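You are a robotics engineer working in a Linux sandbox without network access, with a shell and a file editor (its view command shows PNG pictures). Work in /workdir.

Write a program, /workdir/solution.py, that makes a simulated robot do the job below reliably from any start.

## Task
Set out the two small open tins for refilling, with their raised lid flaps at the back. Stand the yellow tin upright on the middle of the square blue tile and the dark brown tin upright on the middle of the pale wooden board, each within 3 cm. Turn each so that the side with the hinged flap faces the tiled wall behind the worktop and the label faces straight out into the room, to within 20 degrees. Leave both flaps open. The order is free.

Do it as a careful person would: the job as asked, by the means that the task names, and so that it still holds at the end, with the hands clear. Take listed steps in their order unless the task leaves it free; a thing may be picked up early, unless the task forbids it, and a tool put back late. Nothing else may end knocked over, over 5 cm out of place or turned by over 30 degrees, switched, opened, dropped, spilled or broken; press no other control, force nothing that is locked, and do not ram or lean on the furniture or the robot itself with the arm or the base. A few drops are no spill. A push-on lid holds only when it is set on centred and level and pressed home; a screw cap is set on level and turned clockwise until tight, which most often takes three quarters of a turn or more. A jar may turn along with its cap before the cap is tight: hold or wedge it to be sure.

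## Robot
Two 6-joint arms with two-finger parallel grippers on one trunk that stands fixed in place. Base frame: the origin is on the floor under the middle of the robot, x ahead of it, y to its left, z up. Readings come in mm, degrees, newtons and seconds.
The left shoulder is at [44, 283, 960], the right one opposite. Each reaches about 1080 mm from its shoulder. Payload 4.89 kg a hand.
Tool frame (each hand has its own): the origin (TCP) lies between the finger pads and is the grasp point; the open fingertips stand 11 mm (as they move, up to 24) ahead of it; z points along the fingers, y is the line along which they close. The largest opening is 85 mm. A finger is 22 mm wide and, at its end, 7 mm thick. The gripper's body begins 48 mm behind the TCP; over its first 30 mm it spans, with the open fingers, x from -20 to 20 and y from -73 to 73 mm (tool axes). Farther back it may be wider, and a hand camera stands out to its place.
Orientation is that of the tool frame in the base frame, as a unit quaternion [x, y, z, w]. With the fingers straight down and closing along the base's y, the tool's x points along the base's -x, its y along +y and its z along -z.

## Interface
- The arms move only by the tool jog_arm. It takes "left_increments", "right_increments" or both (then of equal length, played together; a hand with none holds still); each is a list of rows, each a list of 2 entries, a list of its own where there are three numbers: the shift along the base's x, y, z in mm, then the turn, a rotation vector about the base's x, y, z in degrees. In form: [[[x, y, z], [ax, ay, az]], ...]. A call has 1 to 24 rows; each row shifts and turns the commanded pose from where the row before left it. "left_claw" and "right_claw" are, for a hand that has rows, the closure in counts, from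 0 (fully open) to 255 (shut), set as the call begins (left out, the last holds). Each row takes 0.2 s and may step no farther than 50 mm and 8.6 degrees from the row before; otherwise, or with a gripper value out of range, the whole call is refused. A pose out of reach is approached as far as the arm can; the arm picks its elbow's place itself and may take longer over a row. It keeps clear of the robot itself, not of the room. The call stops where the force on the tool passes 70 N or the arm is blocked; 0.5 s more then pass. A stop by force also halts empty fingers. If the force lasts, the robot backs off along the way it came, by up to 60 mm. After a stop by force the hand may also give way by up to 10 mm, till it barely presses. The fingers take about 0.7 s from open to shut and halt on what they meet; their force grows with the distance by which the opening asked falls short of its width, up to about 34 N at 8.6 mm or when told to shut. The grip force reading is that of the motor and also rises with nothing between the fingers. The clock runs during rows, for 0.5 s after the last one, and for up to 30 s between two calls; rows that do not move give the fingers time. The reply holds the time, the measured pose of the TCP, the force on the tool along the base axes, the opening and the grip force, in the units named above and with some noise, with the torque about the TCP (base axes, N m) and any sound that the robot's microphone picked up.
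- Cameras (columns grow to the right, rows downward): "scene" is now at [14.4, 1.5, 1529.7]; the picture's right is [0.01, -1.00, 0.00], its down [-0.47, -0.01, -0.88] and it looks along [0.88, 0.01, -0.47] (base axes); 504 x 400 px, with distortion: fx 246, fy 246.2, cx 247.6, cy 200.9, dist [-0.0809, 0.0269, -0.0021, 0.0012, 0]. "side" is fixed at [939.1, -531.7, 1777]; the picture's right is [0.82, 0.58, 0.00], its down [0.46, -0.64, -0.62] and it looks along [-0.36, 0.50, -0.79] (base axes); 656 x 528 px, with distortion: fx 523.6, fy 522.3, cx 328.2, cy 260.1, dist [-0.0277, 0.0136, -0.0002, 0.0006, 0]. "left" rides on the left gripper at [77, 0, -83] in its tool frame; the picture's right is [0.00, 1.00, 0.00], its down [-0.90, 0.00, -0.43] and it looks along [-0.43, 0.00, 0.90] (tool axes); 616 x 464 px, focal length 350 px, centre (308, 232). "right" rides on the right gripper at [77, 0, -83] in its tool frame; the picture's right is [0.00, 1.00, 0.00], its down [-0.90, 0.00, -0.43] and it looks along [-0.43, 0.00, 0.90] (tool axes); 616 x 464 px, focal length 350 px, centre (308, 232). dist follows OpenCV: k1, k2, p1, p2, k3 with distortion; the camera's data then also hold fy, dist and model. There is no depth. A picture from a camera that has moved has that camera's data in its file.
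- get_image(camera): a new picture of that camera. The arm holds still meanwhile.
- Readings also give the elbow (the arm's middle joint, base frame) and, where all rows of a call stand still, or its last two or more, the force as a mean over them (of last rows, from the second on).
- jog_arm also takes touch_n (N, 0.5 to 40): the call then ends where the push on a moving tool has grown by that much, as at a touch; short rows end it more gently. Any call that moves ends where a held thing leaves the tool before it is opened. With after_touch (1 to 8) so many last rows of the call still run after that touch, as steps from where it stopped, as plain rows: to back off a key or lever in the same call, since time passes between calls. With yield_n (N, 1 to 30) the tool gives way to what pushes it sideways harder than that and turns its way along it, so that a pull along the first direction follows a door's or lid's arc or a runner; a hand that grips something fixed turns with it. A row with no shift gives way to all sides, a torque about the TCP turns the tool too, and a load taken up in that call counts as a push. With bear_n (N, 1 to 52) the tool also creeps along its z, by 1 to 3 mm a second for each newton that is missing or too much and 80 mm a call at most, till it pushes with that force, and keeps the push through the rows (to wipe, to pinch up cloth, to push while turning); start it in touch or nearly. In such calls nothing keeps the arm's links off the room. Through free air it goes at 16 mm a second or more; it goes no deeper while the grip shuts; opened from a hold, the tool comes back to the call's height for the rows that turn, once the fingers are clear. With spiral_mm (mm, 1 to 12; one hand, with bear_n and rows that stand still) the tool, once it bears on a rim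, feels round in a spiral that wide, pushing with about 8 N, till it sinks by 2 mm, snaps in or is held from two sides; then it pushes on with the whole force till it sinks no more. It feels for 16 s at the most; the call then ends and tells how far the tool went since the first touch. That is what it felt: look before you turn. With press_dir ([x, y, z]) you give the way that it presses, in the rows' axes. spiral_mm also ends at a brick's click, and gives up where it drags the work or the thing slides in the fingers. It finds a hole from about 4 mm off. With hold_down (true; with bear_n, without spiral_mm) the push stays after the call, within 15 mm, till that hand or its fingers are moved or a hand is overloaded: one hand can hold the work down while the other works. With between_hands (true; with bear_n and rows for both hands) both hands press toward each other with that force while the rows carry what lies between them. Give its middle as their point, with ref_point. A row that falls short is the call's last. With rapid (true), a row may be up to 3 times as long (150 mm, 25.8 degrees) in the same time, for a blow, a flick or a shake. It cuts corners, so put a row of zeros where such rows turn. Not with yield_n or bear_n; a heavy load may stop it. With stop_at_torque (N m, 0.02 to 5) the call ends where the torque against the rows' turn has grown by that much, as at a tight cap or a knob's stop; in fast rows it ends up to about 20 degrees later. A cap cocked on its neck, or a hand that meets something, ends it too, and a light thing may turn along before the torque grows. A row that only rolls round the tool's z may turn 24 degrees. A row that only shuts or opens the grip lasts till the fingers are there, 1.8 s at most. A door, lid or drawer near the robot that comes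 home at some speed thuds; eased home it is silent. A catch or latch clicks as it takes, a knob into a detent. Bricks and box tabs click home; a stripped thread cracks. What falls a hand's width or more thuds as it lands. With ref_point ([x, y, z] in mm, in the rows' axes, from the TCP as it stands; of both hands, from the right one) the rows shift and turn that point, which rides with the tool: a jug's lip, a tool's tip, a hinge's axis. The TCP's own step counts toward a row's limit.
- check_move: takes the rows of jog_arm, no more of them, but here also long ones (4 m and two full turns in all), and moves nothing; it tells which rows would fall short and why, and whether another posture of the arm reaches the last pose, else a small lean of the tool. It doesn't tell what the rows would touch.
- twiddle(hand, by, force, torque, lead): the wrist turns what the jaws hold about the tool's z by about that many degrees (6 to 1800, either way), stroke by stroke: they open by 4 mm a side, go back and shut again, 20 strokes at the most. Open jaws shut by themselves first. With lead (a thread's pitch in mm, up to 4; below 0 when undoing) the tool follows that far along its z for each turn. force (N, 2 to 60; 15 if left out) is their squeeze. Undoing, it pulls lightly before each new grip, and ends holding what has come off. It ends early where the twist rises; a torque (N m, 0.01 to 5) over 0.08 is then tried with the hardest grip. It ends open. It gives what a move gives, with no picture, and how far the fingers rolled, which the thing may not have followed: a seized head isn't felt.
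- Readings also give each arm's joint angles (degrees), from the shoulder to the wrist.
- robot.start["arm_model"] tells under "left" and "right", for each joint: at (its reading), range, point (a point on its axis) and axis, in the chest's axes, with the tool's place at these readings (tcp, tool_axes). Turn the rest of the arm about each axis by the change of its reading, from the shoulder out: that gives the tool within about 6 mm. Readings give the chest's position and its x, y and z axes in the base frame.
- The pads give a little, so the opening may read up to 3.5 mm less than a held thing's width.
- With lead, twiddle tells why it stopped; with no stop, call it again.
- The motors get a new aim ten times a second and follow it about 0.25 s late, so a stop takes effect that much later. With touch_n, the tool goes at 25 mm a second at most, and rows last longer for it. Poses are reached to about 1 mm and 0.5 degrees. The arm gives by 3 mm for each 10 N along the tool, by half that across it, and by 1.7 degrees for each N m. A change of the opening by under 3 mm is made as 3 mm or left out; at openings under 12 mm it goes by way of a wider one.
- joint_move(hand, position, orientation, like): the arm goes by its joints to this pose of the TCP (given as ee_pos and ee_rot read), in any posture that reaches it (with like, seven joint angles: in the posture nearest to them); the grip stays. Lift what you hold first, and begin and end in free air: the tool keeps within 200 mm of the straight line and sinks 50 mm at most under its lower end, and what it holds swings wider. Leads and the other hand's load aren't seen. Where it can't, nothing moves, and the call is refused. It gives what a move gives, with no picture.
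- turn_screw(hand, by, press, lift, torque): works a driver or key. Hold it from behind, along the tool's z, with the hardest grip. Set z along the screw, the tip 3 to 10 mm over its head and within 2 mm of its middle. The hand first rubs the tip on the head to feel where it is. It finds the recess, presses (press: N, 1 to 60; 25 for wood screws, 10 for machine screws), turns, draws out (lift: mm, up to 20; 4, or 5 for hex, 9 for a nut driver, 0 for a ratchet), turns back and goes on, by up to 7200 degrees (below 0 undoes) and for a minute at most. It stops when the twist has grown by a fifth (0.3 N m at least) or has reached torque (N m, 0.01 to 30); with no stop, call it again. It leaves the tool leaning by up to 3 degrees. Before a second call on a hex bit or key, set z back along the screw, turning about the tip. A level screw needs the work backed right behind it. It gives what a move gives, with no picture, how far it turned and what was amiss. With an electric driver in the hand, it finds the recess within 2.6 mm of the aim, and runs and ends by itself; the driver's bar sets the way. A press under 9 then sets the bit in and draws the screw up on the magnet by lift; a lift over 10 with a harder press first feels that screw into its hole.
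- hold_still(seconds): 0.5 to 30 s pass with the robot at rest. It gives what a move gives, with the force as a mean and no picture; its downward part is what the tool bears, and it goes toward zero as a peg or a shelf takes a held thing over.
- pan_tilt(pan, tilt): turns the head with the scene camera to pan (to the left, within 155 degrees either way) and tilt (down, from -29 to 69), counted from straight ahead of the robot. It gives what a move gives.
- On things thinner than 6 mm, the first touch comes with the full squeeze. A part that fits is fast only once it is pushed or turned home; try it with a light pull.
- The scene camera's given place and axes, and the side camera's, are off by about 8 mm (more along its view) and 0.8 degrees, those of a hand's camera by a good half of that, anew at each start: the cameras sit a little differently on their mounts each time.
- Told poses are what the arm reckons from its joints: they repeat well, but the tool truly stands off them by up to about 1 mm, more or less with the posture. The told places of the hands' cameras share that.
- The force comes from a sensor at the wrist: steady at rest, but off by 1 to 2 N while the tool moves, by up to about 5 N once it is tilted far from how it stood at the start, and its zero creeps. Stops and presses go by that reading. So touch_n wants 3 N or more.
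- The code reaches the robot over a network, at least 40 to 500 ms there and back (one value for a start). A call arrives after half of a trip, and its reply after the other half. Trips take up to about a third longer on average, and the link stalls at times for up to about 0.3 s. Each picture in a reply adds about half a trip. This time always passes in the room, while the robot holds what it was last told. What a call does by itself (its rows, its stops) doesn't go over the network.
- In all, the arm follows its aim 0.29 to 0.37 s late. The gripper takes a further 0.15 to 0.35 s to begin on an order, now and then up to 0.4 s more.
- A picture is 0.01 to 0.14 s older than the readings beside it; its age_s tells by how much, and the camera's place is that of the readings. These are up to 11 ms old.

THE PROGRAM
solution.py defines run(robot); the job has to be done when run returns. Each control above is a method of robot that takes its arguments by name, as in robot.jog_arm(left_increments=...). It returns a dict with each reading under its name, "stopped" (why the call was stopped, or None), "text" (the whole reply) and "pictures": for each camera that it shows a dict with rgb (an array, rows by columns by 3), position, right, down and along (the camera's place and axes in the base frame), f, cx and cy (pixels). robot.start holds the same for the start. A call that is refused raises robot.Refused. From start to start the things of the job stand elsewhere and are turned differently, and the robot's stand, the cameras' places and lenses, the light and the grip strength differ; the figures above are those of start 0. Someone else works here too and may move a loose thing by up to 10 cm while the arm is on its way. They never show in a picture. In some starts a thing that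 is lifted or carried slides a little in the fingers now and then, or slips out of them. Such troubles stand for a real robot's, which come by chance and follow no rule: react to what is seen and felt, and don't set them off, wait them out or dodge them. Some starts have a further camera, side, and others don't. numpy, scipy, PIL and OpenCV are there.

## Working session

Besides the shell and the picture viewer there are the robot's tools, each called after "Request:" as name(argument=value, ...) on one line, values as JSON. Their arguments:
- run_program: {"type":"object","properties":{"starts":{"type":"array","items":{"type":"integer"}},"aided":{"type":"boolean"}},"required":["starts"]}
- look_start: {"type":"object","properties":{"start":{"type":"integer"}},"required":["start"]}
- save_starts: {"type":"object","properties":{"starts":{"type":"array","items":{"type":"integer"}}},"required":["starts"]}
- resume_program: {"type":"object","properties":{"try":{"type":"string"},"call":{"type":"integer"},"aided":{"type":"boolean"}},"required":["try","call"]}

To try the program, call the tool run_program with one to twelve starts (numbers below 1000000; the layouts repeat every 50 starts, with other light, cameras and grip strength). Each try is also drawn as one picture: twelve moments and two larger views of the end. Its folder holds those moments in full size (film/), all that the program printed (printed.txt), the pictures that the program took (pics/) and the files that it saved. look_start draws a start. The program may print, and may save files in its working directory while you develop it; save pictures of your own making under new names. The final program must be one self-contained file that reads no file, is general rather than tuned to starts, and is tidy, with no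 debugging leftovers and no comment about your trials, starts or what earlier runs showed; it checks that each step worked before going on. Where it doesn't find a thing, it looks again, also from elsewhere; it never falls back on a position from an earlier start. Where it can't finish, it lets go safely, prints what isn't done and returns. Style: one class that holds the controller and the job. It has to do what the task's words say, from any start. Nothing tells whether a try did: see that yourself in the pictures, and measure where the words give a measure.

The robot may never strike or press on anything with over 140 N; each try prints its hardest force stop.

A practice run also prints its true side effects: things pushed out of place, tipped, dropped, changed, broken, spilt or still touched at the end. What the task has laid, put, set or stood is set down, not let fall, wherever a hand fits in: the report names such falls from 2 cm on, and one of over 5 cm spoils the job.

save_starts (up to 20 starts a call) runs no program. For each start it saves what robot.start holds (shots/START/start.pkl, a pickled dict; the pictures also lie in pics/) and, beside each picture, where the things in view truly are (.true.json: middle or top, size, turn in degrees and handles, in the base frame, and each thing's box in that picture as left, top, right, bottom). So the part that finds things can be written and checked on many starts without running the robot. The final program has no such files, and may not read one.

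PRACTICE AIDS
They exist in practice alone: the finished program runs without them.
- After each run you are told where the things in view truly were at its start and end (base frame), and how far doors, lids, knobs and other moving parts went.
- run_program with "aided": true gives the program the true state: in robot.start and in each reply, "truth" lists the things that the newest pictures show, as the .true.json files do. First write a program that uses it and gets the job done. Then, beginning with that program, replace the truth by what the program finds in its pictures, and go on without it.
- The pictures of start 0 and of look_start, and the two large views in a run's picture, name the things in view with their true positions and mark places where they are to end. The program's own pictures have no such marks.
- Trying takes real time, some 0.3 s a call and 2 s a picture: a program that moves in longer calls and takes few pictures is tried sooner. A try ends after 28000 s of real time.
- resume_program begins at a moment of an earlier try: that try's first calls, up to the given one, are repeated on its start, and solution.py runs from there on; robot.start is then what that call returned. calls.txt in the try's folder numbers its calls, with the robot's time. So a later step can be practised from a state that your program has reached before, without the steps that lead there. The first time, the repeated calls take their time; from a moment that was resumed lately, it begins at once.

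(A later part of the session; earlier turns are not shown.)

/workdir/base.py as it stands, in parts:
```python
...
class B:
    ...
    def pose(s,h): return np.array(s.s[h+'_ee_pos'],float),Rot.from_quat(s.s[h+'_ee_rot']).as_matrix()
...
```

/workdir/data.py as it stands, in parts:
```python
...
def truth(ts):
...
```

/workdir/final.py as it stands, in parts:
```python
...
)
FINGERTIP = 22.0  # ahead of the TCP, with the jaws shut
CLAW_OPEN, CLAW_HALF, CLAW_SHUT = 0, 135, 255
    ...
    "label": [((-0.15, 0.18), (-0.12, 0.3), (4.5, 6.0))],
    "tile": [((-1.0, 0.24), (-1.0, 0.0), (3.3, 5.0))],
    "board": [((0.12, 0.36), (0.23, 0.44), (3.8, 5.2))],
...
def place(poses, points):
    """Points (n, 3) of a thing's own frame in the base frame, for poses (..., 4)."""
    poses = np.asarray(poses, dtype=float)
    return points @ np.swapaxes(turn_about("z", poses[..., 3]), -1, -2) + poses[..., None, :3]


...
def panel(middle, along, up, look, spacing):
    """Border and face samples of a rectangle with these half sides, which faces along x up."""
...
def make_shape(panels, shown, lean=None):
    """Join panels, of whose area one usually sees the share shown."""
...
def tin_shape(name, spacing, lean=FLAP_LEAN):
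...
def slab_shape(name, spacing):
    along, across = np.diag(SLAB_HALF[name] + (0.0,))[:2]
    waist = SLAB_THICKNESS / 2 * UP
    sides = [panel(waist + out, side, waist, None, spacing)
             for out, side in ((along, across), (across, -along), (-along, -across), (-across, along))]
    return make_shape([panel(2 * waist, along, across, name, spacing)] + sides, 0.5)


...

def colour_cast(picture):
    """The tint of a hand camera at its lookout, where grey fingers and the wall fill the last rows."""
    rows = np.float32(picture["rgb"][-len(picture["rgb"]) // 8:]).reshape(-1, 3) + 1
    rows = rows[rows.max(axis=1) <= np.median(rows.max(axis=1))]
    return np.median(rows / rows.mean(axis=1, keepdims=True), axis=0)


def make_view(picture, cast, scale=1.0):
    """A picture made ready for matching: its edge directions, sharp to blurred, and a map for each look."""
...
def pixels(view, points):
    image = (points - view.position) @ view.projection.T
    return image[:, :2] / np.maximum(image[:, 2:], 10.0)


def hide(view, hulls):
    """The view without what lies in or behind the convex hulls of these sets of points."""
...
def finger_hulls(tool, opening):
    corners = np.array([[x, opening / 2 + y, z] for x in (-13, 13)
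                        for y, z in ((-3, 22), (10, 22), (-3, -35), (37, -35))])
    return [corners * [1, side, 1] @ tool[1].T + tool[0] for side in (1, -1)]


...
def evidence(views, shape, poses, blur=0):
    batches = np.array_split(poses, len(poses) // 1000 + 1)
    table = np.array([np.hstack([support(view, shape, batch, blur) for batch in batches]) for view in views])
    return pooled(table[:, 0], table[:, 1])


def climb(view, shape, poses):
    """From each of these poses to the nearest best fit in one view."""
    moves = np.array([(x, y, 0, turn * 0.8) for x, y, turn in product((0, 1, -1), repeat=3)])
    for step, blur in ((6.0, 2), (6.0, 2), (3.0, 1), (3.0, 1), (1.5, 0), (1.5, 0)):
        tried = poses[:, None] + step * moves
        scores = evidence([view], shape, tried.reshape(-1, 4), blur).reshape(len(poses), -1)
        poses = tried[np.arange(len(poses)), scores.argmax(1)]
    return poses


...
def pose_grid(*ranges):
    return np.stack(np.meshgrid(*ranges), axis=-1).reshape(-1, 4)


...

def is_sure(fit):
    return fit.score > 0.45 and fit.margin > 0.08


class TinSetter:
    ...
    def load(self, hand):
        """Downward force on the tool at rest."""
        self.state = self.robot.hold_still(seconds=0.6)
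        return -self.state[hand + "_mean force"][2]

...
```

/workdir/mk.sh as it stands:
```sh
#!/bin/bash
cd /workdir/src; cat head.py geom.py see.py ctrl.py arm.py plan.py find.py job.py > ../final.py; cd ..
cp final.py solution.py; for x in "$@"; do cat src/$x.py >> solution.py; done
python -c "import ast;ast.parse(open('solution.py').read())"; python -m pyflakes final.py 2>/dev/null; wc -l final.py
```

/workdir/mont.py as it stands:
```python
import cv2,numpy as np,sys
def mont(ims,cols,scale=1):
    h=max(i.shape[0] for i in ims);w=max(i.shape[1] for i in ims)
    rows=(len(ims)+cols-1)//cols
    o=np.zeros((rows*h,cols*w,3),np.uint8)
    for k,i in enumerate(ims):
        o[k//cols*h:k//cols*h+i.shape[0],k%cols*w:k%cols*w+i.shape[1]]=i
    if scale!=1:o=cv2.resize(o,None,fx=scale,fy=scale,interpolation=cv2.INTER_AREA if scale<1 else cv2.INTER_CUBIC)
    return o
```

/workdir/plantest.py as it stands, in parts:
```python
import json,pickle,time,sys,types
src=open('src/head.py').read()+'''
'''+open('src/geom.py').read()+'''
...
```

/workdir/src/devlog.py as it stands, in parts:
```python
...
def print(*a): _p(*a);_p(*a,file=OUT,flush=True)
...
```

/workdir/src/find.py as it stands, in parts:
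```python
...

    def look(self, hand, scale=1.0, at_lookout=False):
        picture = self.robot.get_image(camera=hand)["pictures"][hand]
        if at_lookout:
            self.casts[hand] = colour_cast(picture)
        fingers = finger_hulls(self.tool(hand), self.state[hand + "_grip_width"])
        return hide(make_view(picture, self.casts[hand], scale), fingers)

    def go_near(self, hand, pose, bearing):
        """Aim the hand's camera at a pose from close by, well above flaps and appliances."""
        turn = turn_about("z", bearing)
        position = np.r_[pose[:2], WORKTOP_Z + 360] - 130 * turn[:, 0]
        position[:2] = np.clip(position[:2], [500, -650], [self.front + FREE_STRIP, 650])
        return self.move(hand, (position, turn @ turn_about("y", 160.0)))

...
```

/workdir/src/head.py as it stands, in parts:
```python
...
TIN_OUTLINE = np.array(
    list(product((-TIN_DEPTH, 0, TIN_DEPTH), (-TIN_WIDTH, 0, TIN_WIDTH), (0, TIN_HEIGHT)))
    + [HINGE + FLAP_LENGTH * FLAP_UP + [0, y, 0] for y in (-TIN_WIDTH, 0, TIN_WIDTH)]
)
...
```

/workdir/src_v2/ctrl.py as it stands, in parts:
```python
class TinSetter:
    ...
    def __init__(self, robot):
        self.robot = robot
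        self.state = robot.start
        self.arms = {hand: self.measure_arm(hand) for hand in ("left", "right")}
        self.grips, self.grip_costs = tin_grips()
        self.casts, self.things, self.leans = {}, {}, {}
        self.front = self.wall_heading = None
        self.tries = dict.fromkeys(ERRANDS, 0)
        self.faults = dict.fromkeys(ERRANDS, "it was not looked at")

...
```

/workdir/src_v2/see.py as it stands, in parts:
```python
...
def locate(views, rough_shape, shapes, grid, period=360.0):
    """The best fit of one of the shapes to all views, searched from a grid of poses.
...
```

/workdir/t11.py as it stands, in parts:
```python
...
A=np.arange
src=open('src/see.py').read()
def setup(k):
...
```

View /workdir/v/u2.png

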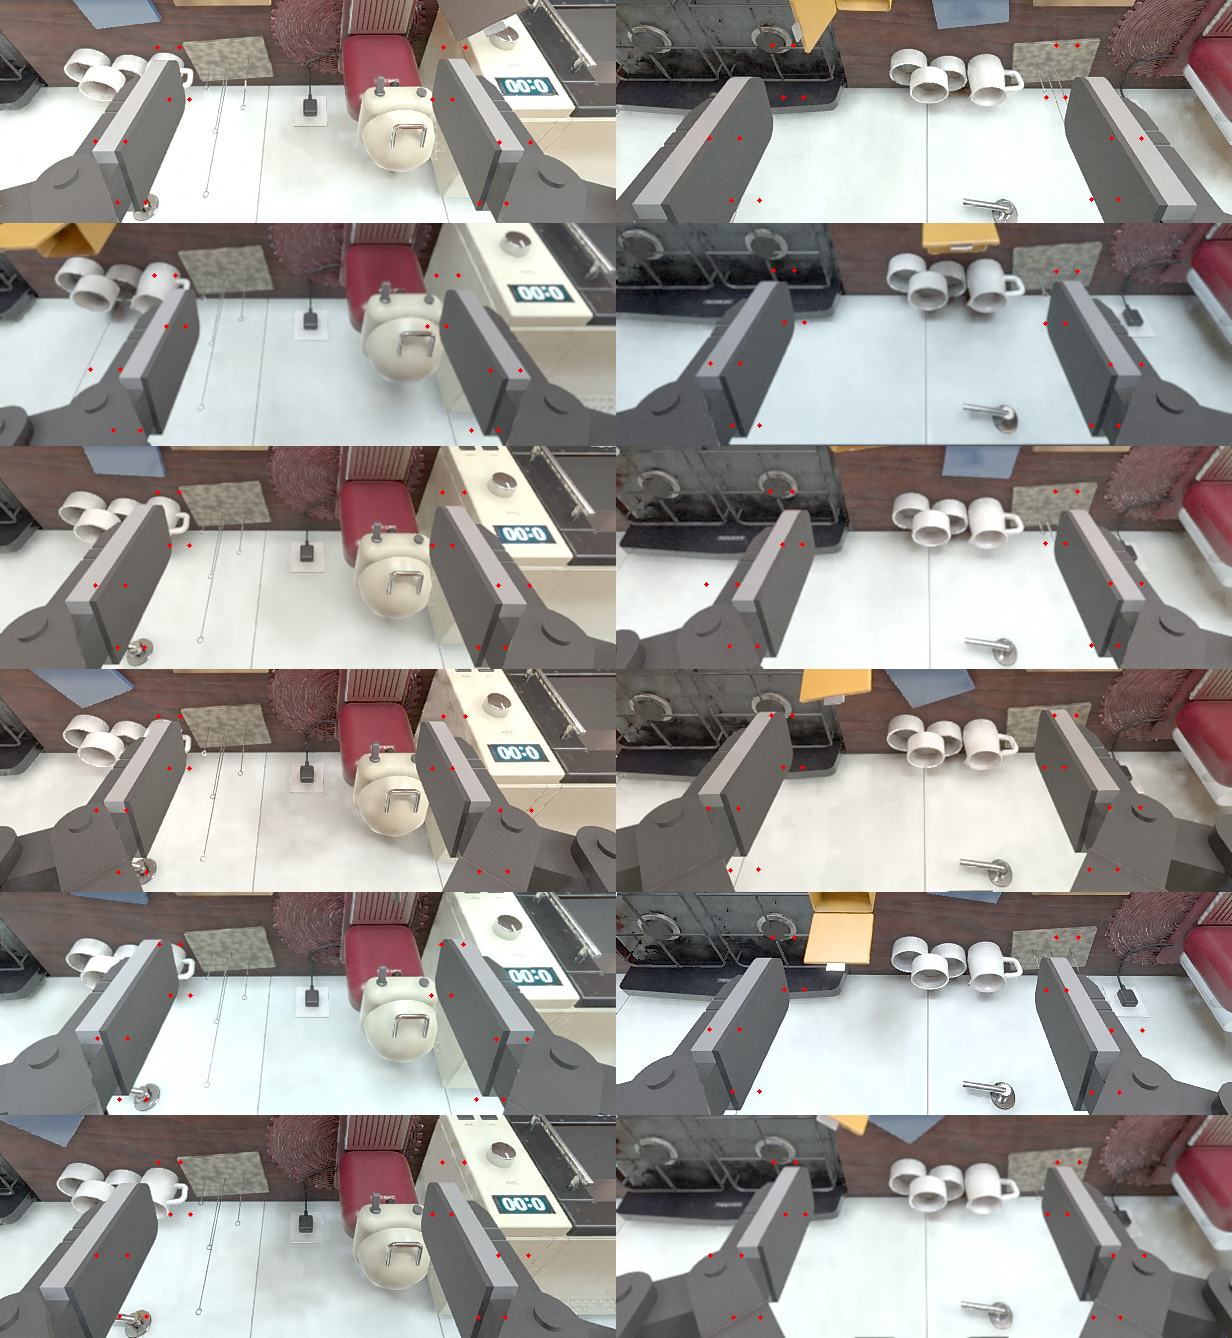

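```bash
cd /workdir && python - <<'E'
import pickle,numpy as np,cv2
from mont import mont
ims=[]
for s,k in ((25,2),(1,0),(6,2),(13,2)):
    L=pickle.load(open(f'runs/011_start{s}/log.pkl','rb'))
    im=L[k]['rgb'][...,::-1];im=np.uint8(255*(im/255.)**.6)
    ims.append(cv2.resize(im[270:464,20:230],None,fx=3,fy=3,interpolation=cv2.INTER_CUBIC))
    print(L[k]['rgb'][340:420:20,100:200:10].mean(-1).round())
cv2.imwrite('v/u2.png',mont(ims,2))
E
```

```text
[[ 25.  23.  24.  26.  57. 150. 154.  63.  66.  62.]
 [175. 166. 122.  56. 153. 151.  59.  67.  63.  62.]
 [235.  50.  53. 152. 153.  62.  63.  65.  62. 238.]
 [ 60.  58.  86.  85.  30.  64.  62.  62. 161. 233.]]
[[ 59. 192. 194.  80.  66.  63.  60.  60. 111. 157.]
 [197. 204.  63.  63.  64.  62.  56. 255. 249. 249.]
 [ 45.  62.  62.  61.  58.  58. 255. 253. 252. 254.]
 [ 58.  39.  63.  59.  54. 238. 255. 254. 253. 255.]]
[[ 92. 142. 122.  54.  55.  53.  53.  52.  24.  23.]
 [139.  52.  56.  53.  55.  54.  52. 188. 173. 185.]
 [ 48.  28.  54.  54.  54.  53. 223. 225. 218. 210.]
 [ 47.  48.  24.  52.  55. 220. 227. 217. 220. 220.]]
[[156. 150.  58.  56.  60.  58.  20.  19.  22.  27.]
 [154.  62.  58.  57.  57.  57. 172. 169. 177. 181.]
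 [ 55.  54.  58.  59.  57.  60. 234. 228. 225. 235.]
 [ 58.  59.  61.  56.  55. 231. 230. 229. 230. 235.]]
```

View /workdir/v/u2.png

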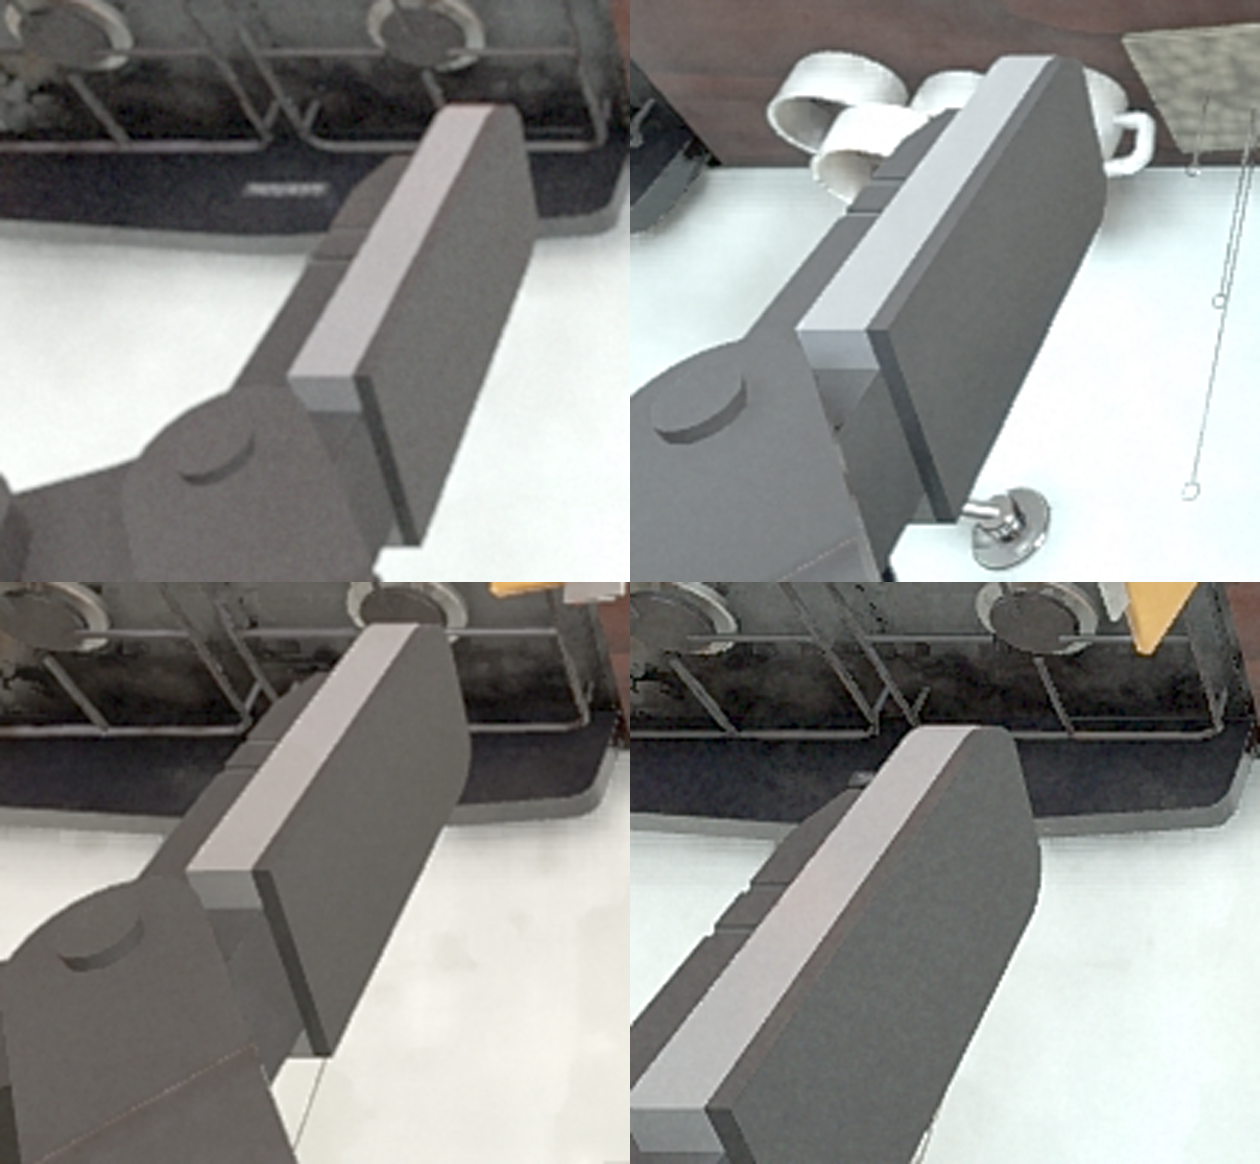

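```bash
cd /workdir && cat lib.py | head -20; python - <<'E'
s=open('src/see.py').read()
s=s.replace('''def colour_cast(''','''def pads_shape(rotation, opening):
    """The two open finger pads about the TCP, for a tool that is turned by this rotation."""
    x, y, z = rotation.T
    panels = []
    for side in (y, -y):
        middle = opening / 2 * side + PAD_MIDDLE * z
        along = PAD_HALF[1] * np.cross(x, side)
        panels += [panel(middle, PAD_HALF[0] * x, along * -1, "pad", 3),
                   panel(middle + PAD_HALF[0] * x + PAD_PLATE[0] * side, PAD_PLATE[1] * side, along, "pad plate", 3)]
    return make_shape(panels, 0.4)


def colour_cast(''')
s=s.replace('''def climb(view, shape, poses):
    """From each of these poses to the nearest best fit in one view."""
    moves = np.array([(x, y, 0, turn * 0.8) for x, y, turn in product((0, 1, -1), repeat=3)])
''','''def climb(view, shape, poses, freedom=(1, 1, 0, 0.8)):
    """From each of these poses to the nearest best fit in one view; freedom scales the steps in each part of a pose."""
    moves = np.array(list(product(*((0, part, -part) if part else (0,) for part in freedom))))
''')
s=s.replace('''def is_sure(''','''def best_shift(view, shape, pose, shifts, fineness):
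    """The shift from a pose at which a shape fits one view best, searched from these shifts, and its score."""
    grid = pose + np.pad(shifts, ((0, 0), (0, 1)))
    seeds = grid[np.argsort(-evidence([view], shape, grid, blur=2))[:16]]
    poses = climb(view, shape, seeds, (fineness, fineness, fineness, 0))
    scores = evidence([view], shape, poses)
    return (poses[scores.argmax()] - pose)[:3], scores.max()


def is_sure(''')
s=s.replace('''    return np.stack(np.meshgrid(*ranges), axis=-1).reshape(-1, 4)''','''    return np.stack(np.meshgrid(*ranges), axis=-1).reshape(-1, len(ranges))''')
open('src/see.py','w').write(s)
h=open('src/head.py').read()
h=h.replace('''FINGERTIP = 22.0''','''PAD_MIDDLE, PAD_HALF = -11.0, (11.0, 17.5)  # of an open finger's pad: its place along z; half its width and length
PAD_PLATE = (4.5, 3.0)  # the pale plate behind a pad: how far its middle lies from the pad's face; half its thickness
FINGERTIP = 22.0''')
h=h.replace('''    "tile": [((-1.0''','''    "pad": [((-0.15, 0.15), (-0.15, 0.15), (3.0, 4.6))],
    "pad plate": [((-0.15, 0.15), (-0.15, 0.15), (4.5, 5.6))],
    "tile": [((-1.0''')
open('src/head.py','w').write(h)
E
./mk.sh; cat > u3.py <<'E'
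import pickle,numpy as np,cv2,glob,sys,time
import final as F
from final import *
from mont import mont
np.set_printoptions(precision=1,suppress=True,linewidth=200)
def toolof(p):
    r=p['read'];h=p['cam'];return np.array(r[h+'_ee_pos']),Rotation.from_quat(r[h+'_ee_rot']).as_matrix()
def lookouts(pats=('007','008','009','011'),first=True):
    for d in sorted(sum([glob.glob(f'runs/{r}_start*/log.pkl') for r in pats],[])):
        L=pickle.load(open(d,'rb'));seen=set()
        for k,p in enumerate(L):
            if p['cam']!='scene' and abs(toolof(p)[0][2]-1380)<5 and not(first and p['cam'] in seen):
                seen.add(p['cam']);yield d[5:-8],k,p
def mount(p,v=None):
    t,R=toolof(p);v=v or make_view(p,colour_cast(p),0.5)
    axes=np.array([p['right'],p['down'],p['along']])
    sh=F.pads_shape(R,p['read'][p['cam']+'_grip_width'])
    g=pose_grid(np.arange(-14,15,2.),np.arange(-14,15,2.),np.arange(-30,31,3.))@axes
    s,sc=best_shift(v,sh,np.r_[t,0],g,0.25)
    return -s,sc,axes,sh,v
if __name__=='__main__':
    ims=[];A=[];t0=time.time()
    for d,k,p in lookouts():
        e,sc,axes,sh,v=mount(p);A.append(np.r_[axes@e,sc]);print(d,p['cam'],axes@e,'%.2f'%sc)
        if len(ims)<12:
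            im=np.uint8(255*(np.ascontiguousarray(p['rgb'][...,::-1])/255.)**.6);n=len(sh.tangents)
            for u in pixels(v,sh.points[:n]+toolof(p)[0]-e)*2: cv2.circle(im,tuple(np.int32(u)),1,(0,0,255),-1)
            ims.append(im[250:])
    A=np.array(A);print(A.mean(0),A.std(0),A[:,3].min(),(time.time()-t0)/len(A))
    cv2.imwrite('v/u2.png',mont(ims,2))
E
python u3.py | tail -40
```

```text
def build(parts,extra=''):
    return ''.join(open('src/%s.py'%p).read() for p in parts)+extra
824 final.py
009_start0 right [ 5.3 -3.8 -3.4] 0.67
009_start1 left [1.8 5.  2.6] 0.64
009_start1 right [ 4.7 -2.8 -2.5] 0.67
009_start13 left [ 1.5 -1.1 -3.5] 0.65
009_start13 right [ 2.4 -2.7 15.8] 0.72
009_start16 left [ 7.3 -2.2  5.1] 0.65
009_start16 right [ -0.5  -0.9 -12. ] 0.65
009_start18 left [-4.4 -2.4 -5.9] 0.63
009_start18 right [ 2.  -0.2  0.3] 0.66
009_start19 left [ 2.4 -2.7  0.8] 0.67
009_start19 right [-1.6 -2.8 -4.7] 0.66
009_start2 left [-0.7 -5.6 -1.9] 0.66
009_start2 right [ 2.7 -3.2 -1.8] 0.65
009_start22 left [ 0.7  0.  -3. ] 0.64
009_start22 right [ -0.4  -0.3 -13. ] 0.64
009_start25 left [ 4.  -0.8  2. ] 0.66
009_start25 right [-3.3 -4.2 -6.4] 0.67
009_start3 left [ 3.3  0.4 -4.4] 0.64
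009_start3 right [-2.8 -3.7  5.8] 0.68
009_start6 left [  4.4  -0.6 -12.3] 0.63
009_start6 right [ 3.5  3.7 -4.3] 0.65
009_start9 left [ 4.4 -4.  -4.3] 0.62
009_start9 right [-4.9  6.4 -6.6] 0.65
011_start1 left [1.8 5.  2.6] 0.64
011_start1 right [ 4.9 -3.9 -2.9] 0.67
011_start13 left [ 1.2 -1.3 -3.2] 0.65
011_start13 right [ 2.4 -2.9 16.2] 0.72
011_start16 left [ 7.3 -2.3  5. ] 0.65
011_start16 right [ -0.4  -0.8 -12.2] 0.65
011_start18 left [-4.4 -2.7 -6.4] 0.64
011_start18 right [ 1.6 -0.3  0.5] 0.66
011_start22 left [ 0.7  0.  -3. ] 0.64
011_start22 right [ -0.1  -0.4 -12.9] 0.64
011_start25 left [ 4.  -0.8  2. ] 0.66
011_start25 right [-3.3 -4.3 -6. ] 0.67
011_start3 left [ 3.5  0.6 -4.7] 0.64
011_start3 right [-2.9 -3.7  5.3] 0.67
011_start6 left [  4.4  -0.6 -12.3] 0.63
011_start6 right [ 3.6  4.  -4.3] 0.65
[ 0.5 -0.8 -2.   0.7] [3.5 2.9 6.5 0. ] 0.5933169048414967 0.09167664191302131
```

View /workdir/v/u2.png

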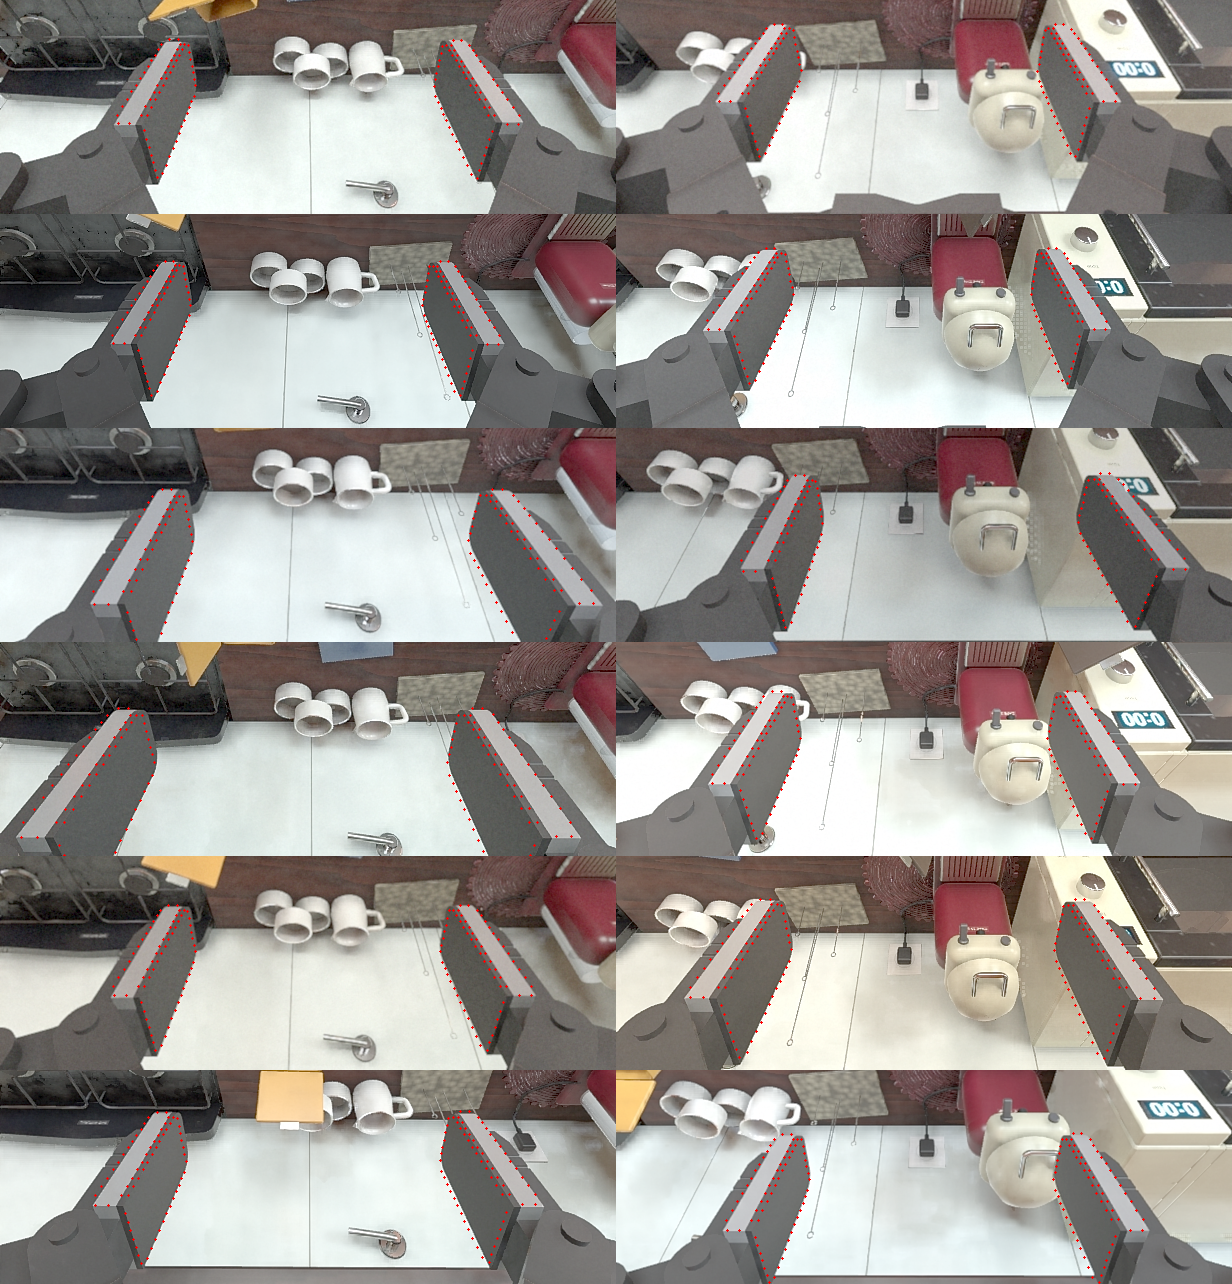

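```bash
cd /workdir && cat > u4.py <<'E'
from u3 import *
from scipy.optimize import minimize
from data import truth
P=[(d,k,p) for d,k,p in lookouts(('007','011'))]
V=[make_view(p,colour_cast(p),0.5) for d,k,p in P]
S=[-mount(p,v)[0] for (d,k,p),v in zip(P,V)]
def shape(R,w,q):
    x,y,z=R.T;panels=[]
    for side in (y,-y):
        mid=(w/2+q[0])*side-11*z;along=q[1]*np.cross(x,side)
        panels+=[panel(mid,q[2]*x,-along,'pad',3),panel(mid+q[2]*x+q[3]*side,q[4]*side,along,'pad plate',3)]
    return make_shape(panels,0.4)
def f(q,ret=False):
    o=[];E=[]
    for (d,k,p),v,s in zip(P,V,S):
        t,R=toolof(p);sh=shape(R,p['read'][p['cam']+'_grip_width'],q)
        ps=climb(v,sh,np.r_[t+s,0][None],(.25,.25,.25,0));o.append(evidence([v],sh,ps)[0]);E.append((t-ps[0,:3])@R)
    return (np.mean(o),np.mean(E,0)) if ret else -np.mean(o)
q=np.array([0,17.5,11,4.5,3.])
for it in range(2):
  for i in range(1,5):
    c=[q+np.eye(5)[i]*d for d in (-1,-.5,-.25,0,.25,.5,1)];r=[f(x) for x in c];q=c[np.argmin(r)];print(i,q.tolist(),np.round(r,3).tolist())
print(f(q,True))
E
python u4.py
```

```text
1 [0.0, 17.5, 11.0, 4.5, 3.0] [-0.637, -0.647, -0.65, -0.653, -0.648, -0.643, -0.625]
2 [0.0, 17.5, 10.0, 4.5, 3.0] [-0.656, -0.653, -0.652, -0.653, -0.645, -0.644, -0.641]
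3 [0.0, 17.5, 10.0, 5.5, 3.0] [-0.643, -0.651, -0.655, -0.656, -0.658, -0.66, -0.663]
4 [0.0, 17.5, 10.0, 5.5, 2.5] [-0.671, -0.692, -0.684, -0.663, -0.636, -0.596, -0.454]
1 [0.0, 17.5, 10.0, 5.5, 2.5] [-0.679, -0.687, -0.692, -0.692, -0.692, -0.688, -0.674]
2 [0.0, 17.5, 9.0, 5.5, 2.5] [-0.705, -0.702, -0.698, -0.692, -0.691, -0.689, -0.687]
3 [0.0, 17.5, 9.0, 5.75, 2.5] [-0.7, -0.704, -0.704, -0.705, -0.705, -0.705, -0.705]
4 [0.0, 17.5, 9.0, 5.75, 2.5] [-0.581, -0.682, -0.702, -0.705, -0.696, -0.676, -0.61]
(np.float64(0.7051590522189498), array([ 0.9,  0.3, -3. ]))
```

```bash
cd /workdir && sed -i '/^q=np.array/,$d' u4.py && cat > u4b.py <<'E'
from u4 import *
for q0 in (0,1,2,3):
  for hw in (11,10.5,10):
    best=None
    for pm,ph in ((4,2.75),(4.5,2.75),(4,2.5),(4.5,2.5),(5,2.5),(3.5,2.75)):
        q=np.array([q0,17.5,hw,pm,ph]);r=f(q,True)
        if best is None or r[0]>best[0][0]: best=(r,q)
    print(best[1].tolist(),'%.3f'%best[0][0],best[0][1])
E
python u4b.py
```

```text
[0.0, 17.5, 11.0, 5.0, 2.5] 0.684 [ 1.9  0.3 -2. ]
[0.0, 17.5, 10.5, 5.0, 2.5] 0.688 [ 1.3  0.3 -2. ]
[0.0, 17.5, 10.0, 5.0, 2.5] 0.691 [ 0.8  0.3 -2. ]
[1.0, 17.5, 11.0, 5.0, 2.5] 0.688 [ 3.2  0.3 -3.4]
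[1.0, 17.5, 10.5, 5.0, 2.5] 0.690 [ 2.7  0.3 -3.3]
[1.0, 17.5, 10.0, 5.0, 2.5] 0.693 [ 2.2  0.3 -3.4]
[2.0, 17.5, 11.0, 4.0, 2.5] 0.688 [ 3.2  0.3 -3.4]
[2.0, 17.5, 10.5, 4.0, 2.5] 0.690 [ 2.7  0.3 -3.3]
[2.0, 17.5, 10.0, 4.0, 2.5] 0.693 [ 2.2  0.3 -3.4]
[3.0, 17.5, 11.0, 4.0, 2.5] 0.685 [ 4.6  0.3 -4.6]
[3.0, 17.5, 10.5, 4.0, 2.5] 0.688 [ 4.1  0.3 -4.6]
[3.0, 17.5, 10.0, 4.0, 2.5] 0.691 [ 3.6  0.3 -4.7]
```

```bash
cd /workdir && sed -i 's/^PAD_PLATE = (4.5, 3.0)/PAD_PLATE = (4.3, 2.6)/' src/head.py && ./mk.sh && cat > u5.py <<'E'
from u3 import *
from data import truth
rows=[]
for d in sorted(glob.glob('runs/007_*/log.pkl')+glob.glob('runs/011_*/log.pkl')):
    L=pickle.load(open(d,'rb'));M={};C={}
    for p in L:
        if p['cam']=='scene':continue
        t,R=toolof(p)
        if abs(t[2]-1380)<5 and p['cam'] not in M: M[p['cam']]=mount(p)[0]@R;C[p['cam']]=colour_cast(p)
        if t[2]<1240 or p['cam'] not in M or not p['truth']: continue
        T=truth(p['truth']);v=hide(make_view(p,C[p['cam']]),finger_hulls((t,R),85))
        tin,base=('yellow tin','tile') if p['cam']=='right' else ('brown tin','board')
        for n in (tin,base):
            if n not in T or T.get(n+' tilt',0)>1: continue
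            sh=tin_shape(n,22) if 'tin' in n else slab_shape(n,12)
            vv=v if 'tin' in n else hide(v,[place(T[x],TIN_OUTLINE) for x in ('yellow tin','brown tin') if x in T])
            ps=climb(vv,sh,T[n]+pose_grid([-8,0,8.],[-8,0,8.],0,0));sc=evidence([vv],sh,ps);b=ps[sc.argmax()]
            if sc.max()<.6: continue
            ray=T[n][:3]+[0,0,90 if 'tin' in n else 12]-v.position
            J=np.array([[1,0,-ray[0]/ray[2]],[0,1,-ray[1]/ray[2]]])@R
            rows.append((n,t[2]>1300,(b-T[n])[:2],J,M[p['cam']],d))
pickle.dump(rows,open('u5.pkl','wb'))
e=np.array([r[2] for r in rows]);J=np.array([r[3] for r in rows]);M=np.array([r[4] for r in rows]);far=np.array([r[1] for r in rows]);tin=np.array(['tin' in r[0] for r in rows])
c=e+(J@M[...,None])[...,0]
k=np.linalg.lstsq(J.reshape(-1,3),-c.ravel(),rcond=None)[0];c2=c+J@k
print(len(e),'const',k,'mean mount',M.mean(0))
for nm,m in (('far tin',far&tin),('near tin',~far&tin),('far slab',far&~tin),('near slab',~far&~tin)):
    print(nm,m.sum(),*['| mean %s rms %.1f max %.1f'%(x[m].mean(0),np.sqrt((x[m]**2).sum(1).mean()),np.linalg.norm(x[m],axis=1).max()) for x in (e,c,c2)])
E
python u5.py
```

```text
824 final.py
532 const [-0.4 -0.5  2.4] mean mount [ 0.7  0.6 -0.6]
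far tin 145 | mean [3.6 0.7] rms 8.7 max 16.2 | mean [2.3 0.8] rms 5.0 max 9.4 | mean [1.6 0.2] rms 4.4 max 7.7
near tin 121 | mean [ 1.7 -0.6] rms 6.5 max 11.2 | mean [1.2 0. ] rms 2.8 max 6.2 | mean [ 0.9 -0.5] rms 2.7 max 5.6
far slab 145 | mean [-0.   0.4] rms 7.2 max 16.6 | mean [-1.   0.4] rms 4.7 max 9.9 | mean [-1.5  0. ] rms 4.9 max 10.8
near slab 121 | mean [-0.4  0.3] rms 7.7 max 17.9 | mean [-0.8  0.4] rms 4.4 max 11.2 | mean [-1.   0.4] rms 4.7 max 12.0
```

```bash
cd /workdir && python - <<'E'
s=open('src/see.py').read()
s=s.replace('''def is_sure(''','''def mount_error(picture, cast, tool, opening):
    """How far a hand camera stands from its told place (tool axes), from where it shows the open fingers."""
    axes = np.array([picture["right"], picture["down"], picture["along"]])
    shifts = pose_grid(np.arange(-16, 17, 2.0), np.arange(-16, 17, 2.0), np.arange(-30, 31, 3.0)) @ axes
    shift, score = best_shift(make_view(picture, cast, 0.5), pads_shape(tool[1], opening), np.r_[tool[0], 0],
                              shifts, 0.25)
    return -shift @ tool[1] if score > 0.45 else np.zeros(3)


def is_sure(''')
s=s.replace('''        along = PAD_HALF[1] * np.cross(x, side)
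        panels += [panel(middle, PAD_HALF[0] * x, along * -1, "pad", 3),
''','''        along = PAD_HALF[1] * np.cross(x, side)
        panels += [panel(middle, PAD_HALF[0] * x, -along, "pad", 3),
''').replace('''    x, y, z = rotation.T
    panels = []''','''    x, y, z = rotation.T
    panels = []''')
open('src/see.py','w').write(s)
f=open('src/find.py').read()
a=f.index('    def look(');b=f.index('    def go_near')
f=f[:a]+'''    def look(self, hand, scale=1.0, at_lookout=False):
        """A view from a hand's camera, without the fingers. At a lookout the camera is calibrated first."""
        picture = self.robot.get_image(camera=hand)["pictures"][hand]
        tool, opening = self.tool(hand), self.state[hand + "_grip_width"]
        if at_lookout:
            self.casts[hand] = colour_cast(picture)
            self.mounts[hand] = mount_error(picture, self.casts[hand], tool, opening)
        view = make_view(picture, self.casts[hand], scale)
        return hide(view._replace(position=view.position + tool[1] @ self.mounts[hand]), finger_hulls(tool, opening))

'''+f[b:]
open('src/find.py','w').write(f)
c=open('src/ctrl.py').read()
c=c.replace('''        self.casts, self.things, self.leans = {}, {}, {}
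''','''        self.casts, self.mounts = {}, {}  # of each hand's camera
        self.things, self.leans = {}, {}  # the poses and the flaps' leans as last seen
''')
open('src/ctrl.py','w').write(c)
E
./mk.sh; cat > u6.py <<'E'
from u3 import *
from data import truth
def views(pats,scale=0.5,cal=True):
    for d in sorted(sum([glob.glob(f'runs/{r}_start*/log.pkl') for r in pats],[])):
        L=pickle.load(open(d,'rb'));M={};C={}
        for k,p in enumerate(L):
            if p['cam']=='scene':continue
            t,R=tl=toolof(p);h=p['cam'];w=p['read'][h+'_grip_width']
            if abs(t[2]-1380)<5 and h not in M: C[h]=colour_cast(p);M[h]=mount_error(p,C[h],tl,w)*cal
            if h not in M: continue
            def V(p=p,tl=tl,h=h,w=w,C=C,M=M,scale=scale):
                v=make_view(p,C[h],scale);return hide(v._replace(position=v.position+tl[1]@M[h]),finger_hulls(tl,w))
            yield d[5:-8],k,L,p,V
def hovers(pats,cal=True):
    for d,k,L,p,V in views(pats,cal=cal):
        h=p['cam'];t,R=toolof(p);tin='yellow tin' if h=='right' else 'brown tin'
        if t[2]<1150 and 30<p['read'][h+'_grip_width']<50:
            T=truth(p['truth'] or [])
            if tin not in T:
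                q=L[k+1] if k+1<len(L) else None
                if q is None or q.get('what') or q['cam']=='scene' and False: continue
                T=truth(q['truth'] or [])
                if tin not in T or np.linalg.norm(T[tin][:2]-t[:2])>140: continue
            yield d,k,p,V,tin,T[tin]
if __name__=='__main__':
  for cal in (False,True):
    O=[]
    for d,k,p,V,tin,T in hovers(('007','011'),cal):
        near=np.arange(-112.,113,7);g=T+[3,-2,0,2]+pose_grid(near,near,0.,np.arange(-24,25,6.))
        f=locate([V()],tin_shape(tin,22),[tin_shape(tin,12)],g);e=f.pose-T
        O.append((np.hypot(*e[:2]),abs(e[3]),f.score,f.margin))
        if cal and (O[-1][0]>6 or f.score<.45 or f.margin<.05): print(d,k,tin,e,'%.2f %.2f'%(f.score,f.margin))
    O=np.array(O);print(len(O),np.round(np.percentile(O,[0,10,50,90,100],axis=0),2).T.tolist())
E
python u6.py
```

```text
837 final.py
84 [[0.5, 2.51, 6.25, 20.1, 71.78], [0.4, 0.4, 0.8, 2.8, 5.6], [0.26, 0.46, 0.61, 0.71, 0.77], [0.02, 0.17, 0.28, 0.39, 0.47]]
007_start17 8 yellow tin [ 4.5  9.   0.  -1.6] 0.30 0.02
84 [[0.5, 0.5, 2.24, 4.21, 10.06], [0.4, 0.4, 0.8, 2.0, 2.8], [0.3, 0.49, 0.64, 0.74, 0.8], [0.02, 0.15, 0.28, 0.42, 0.52]]
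```

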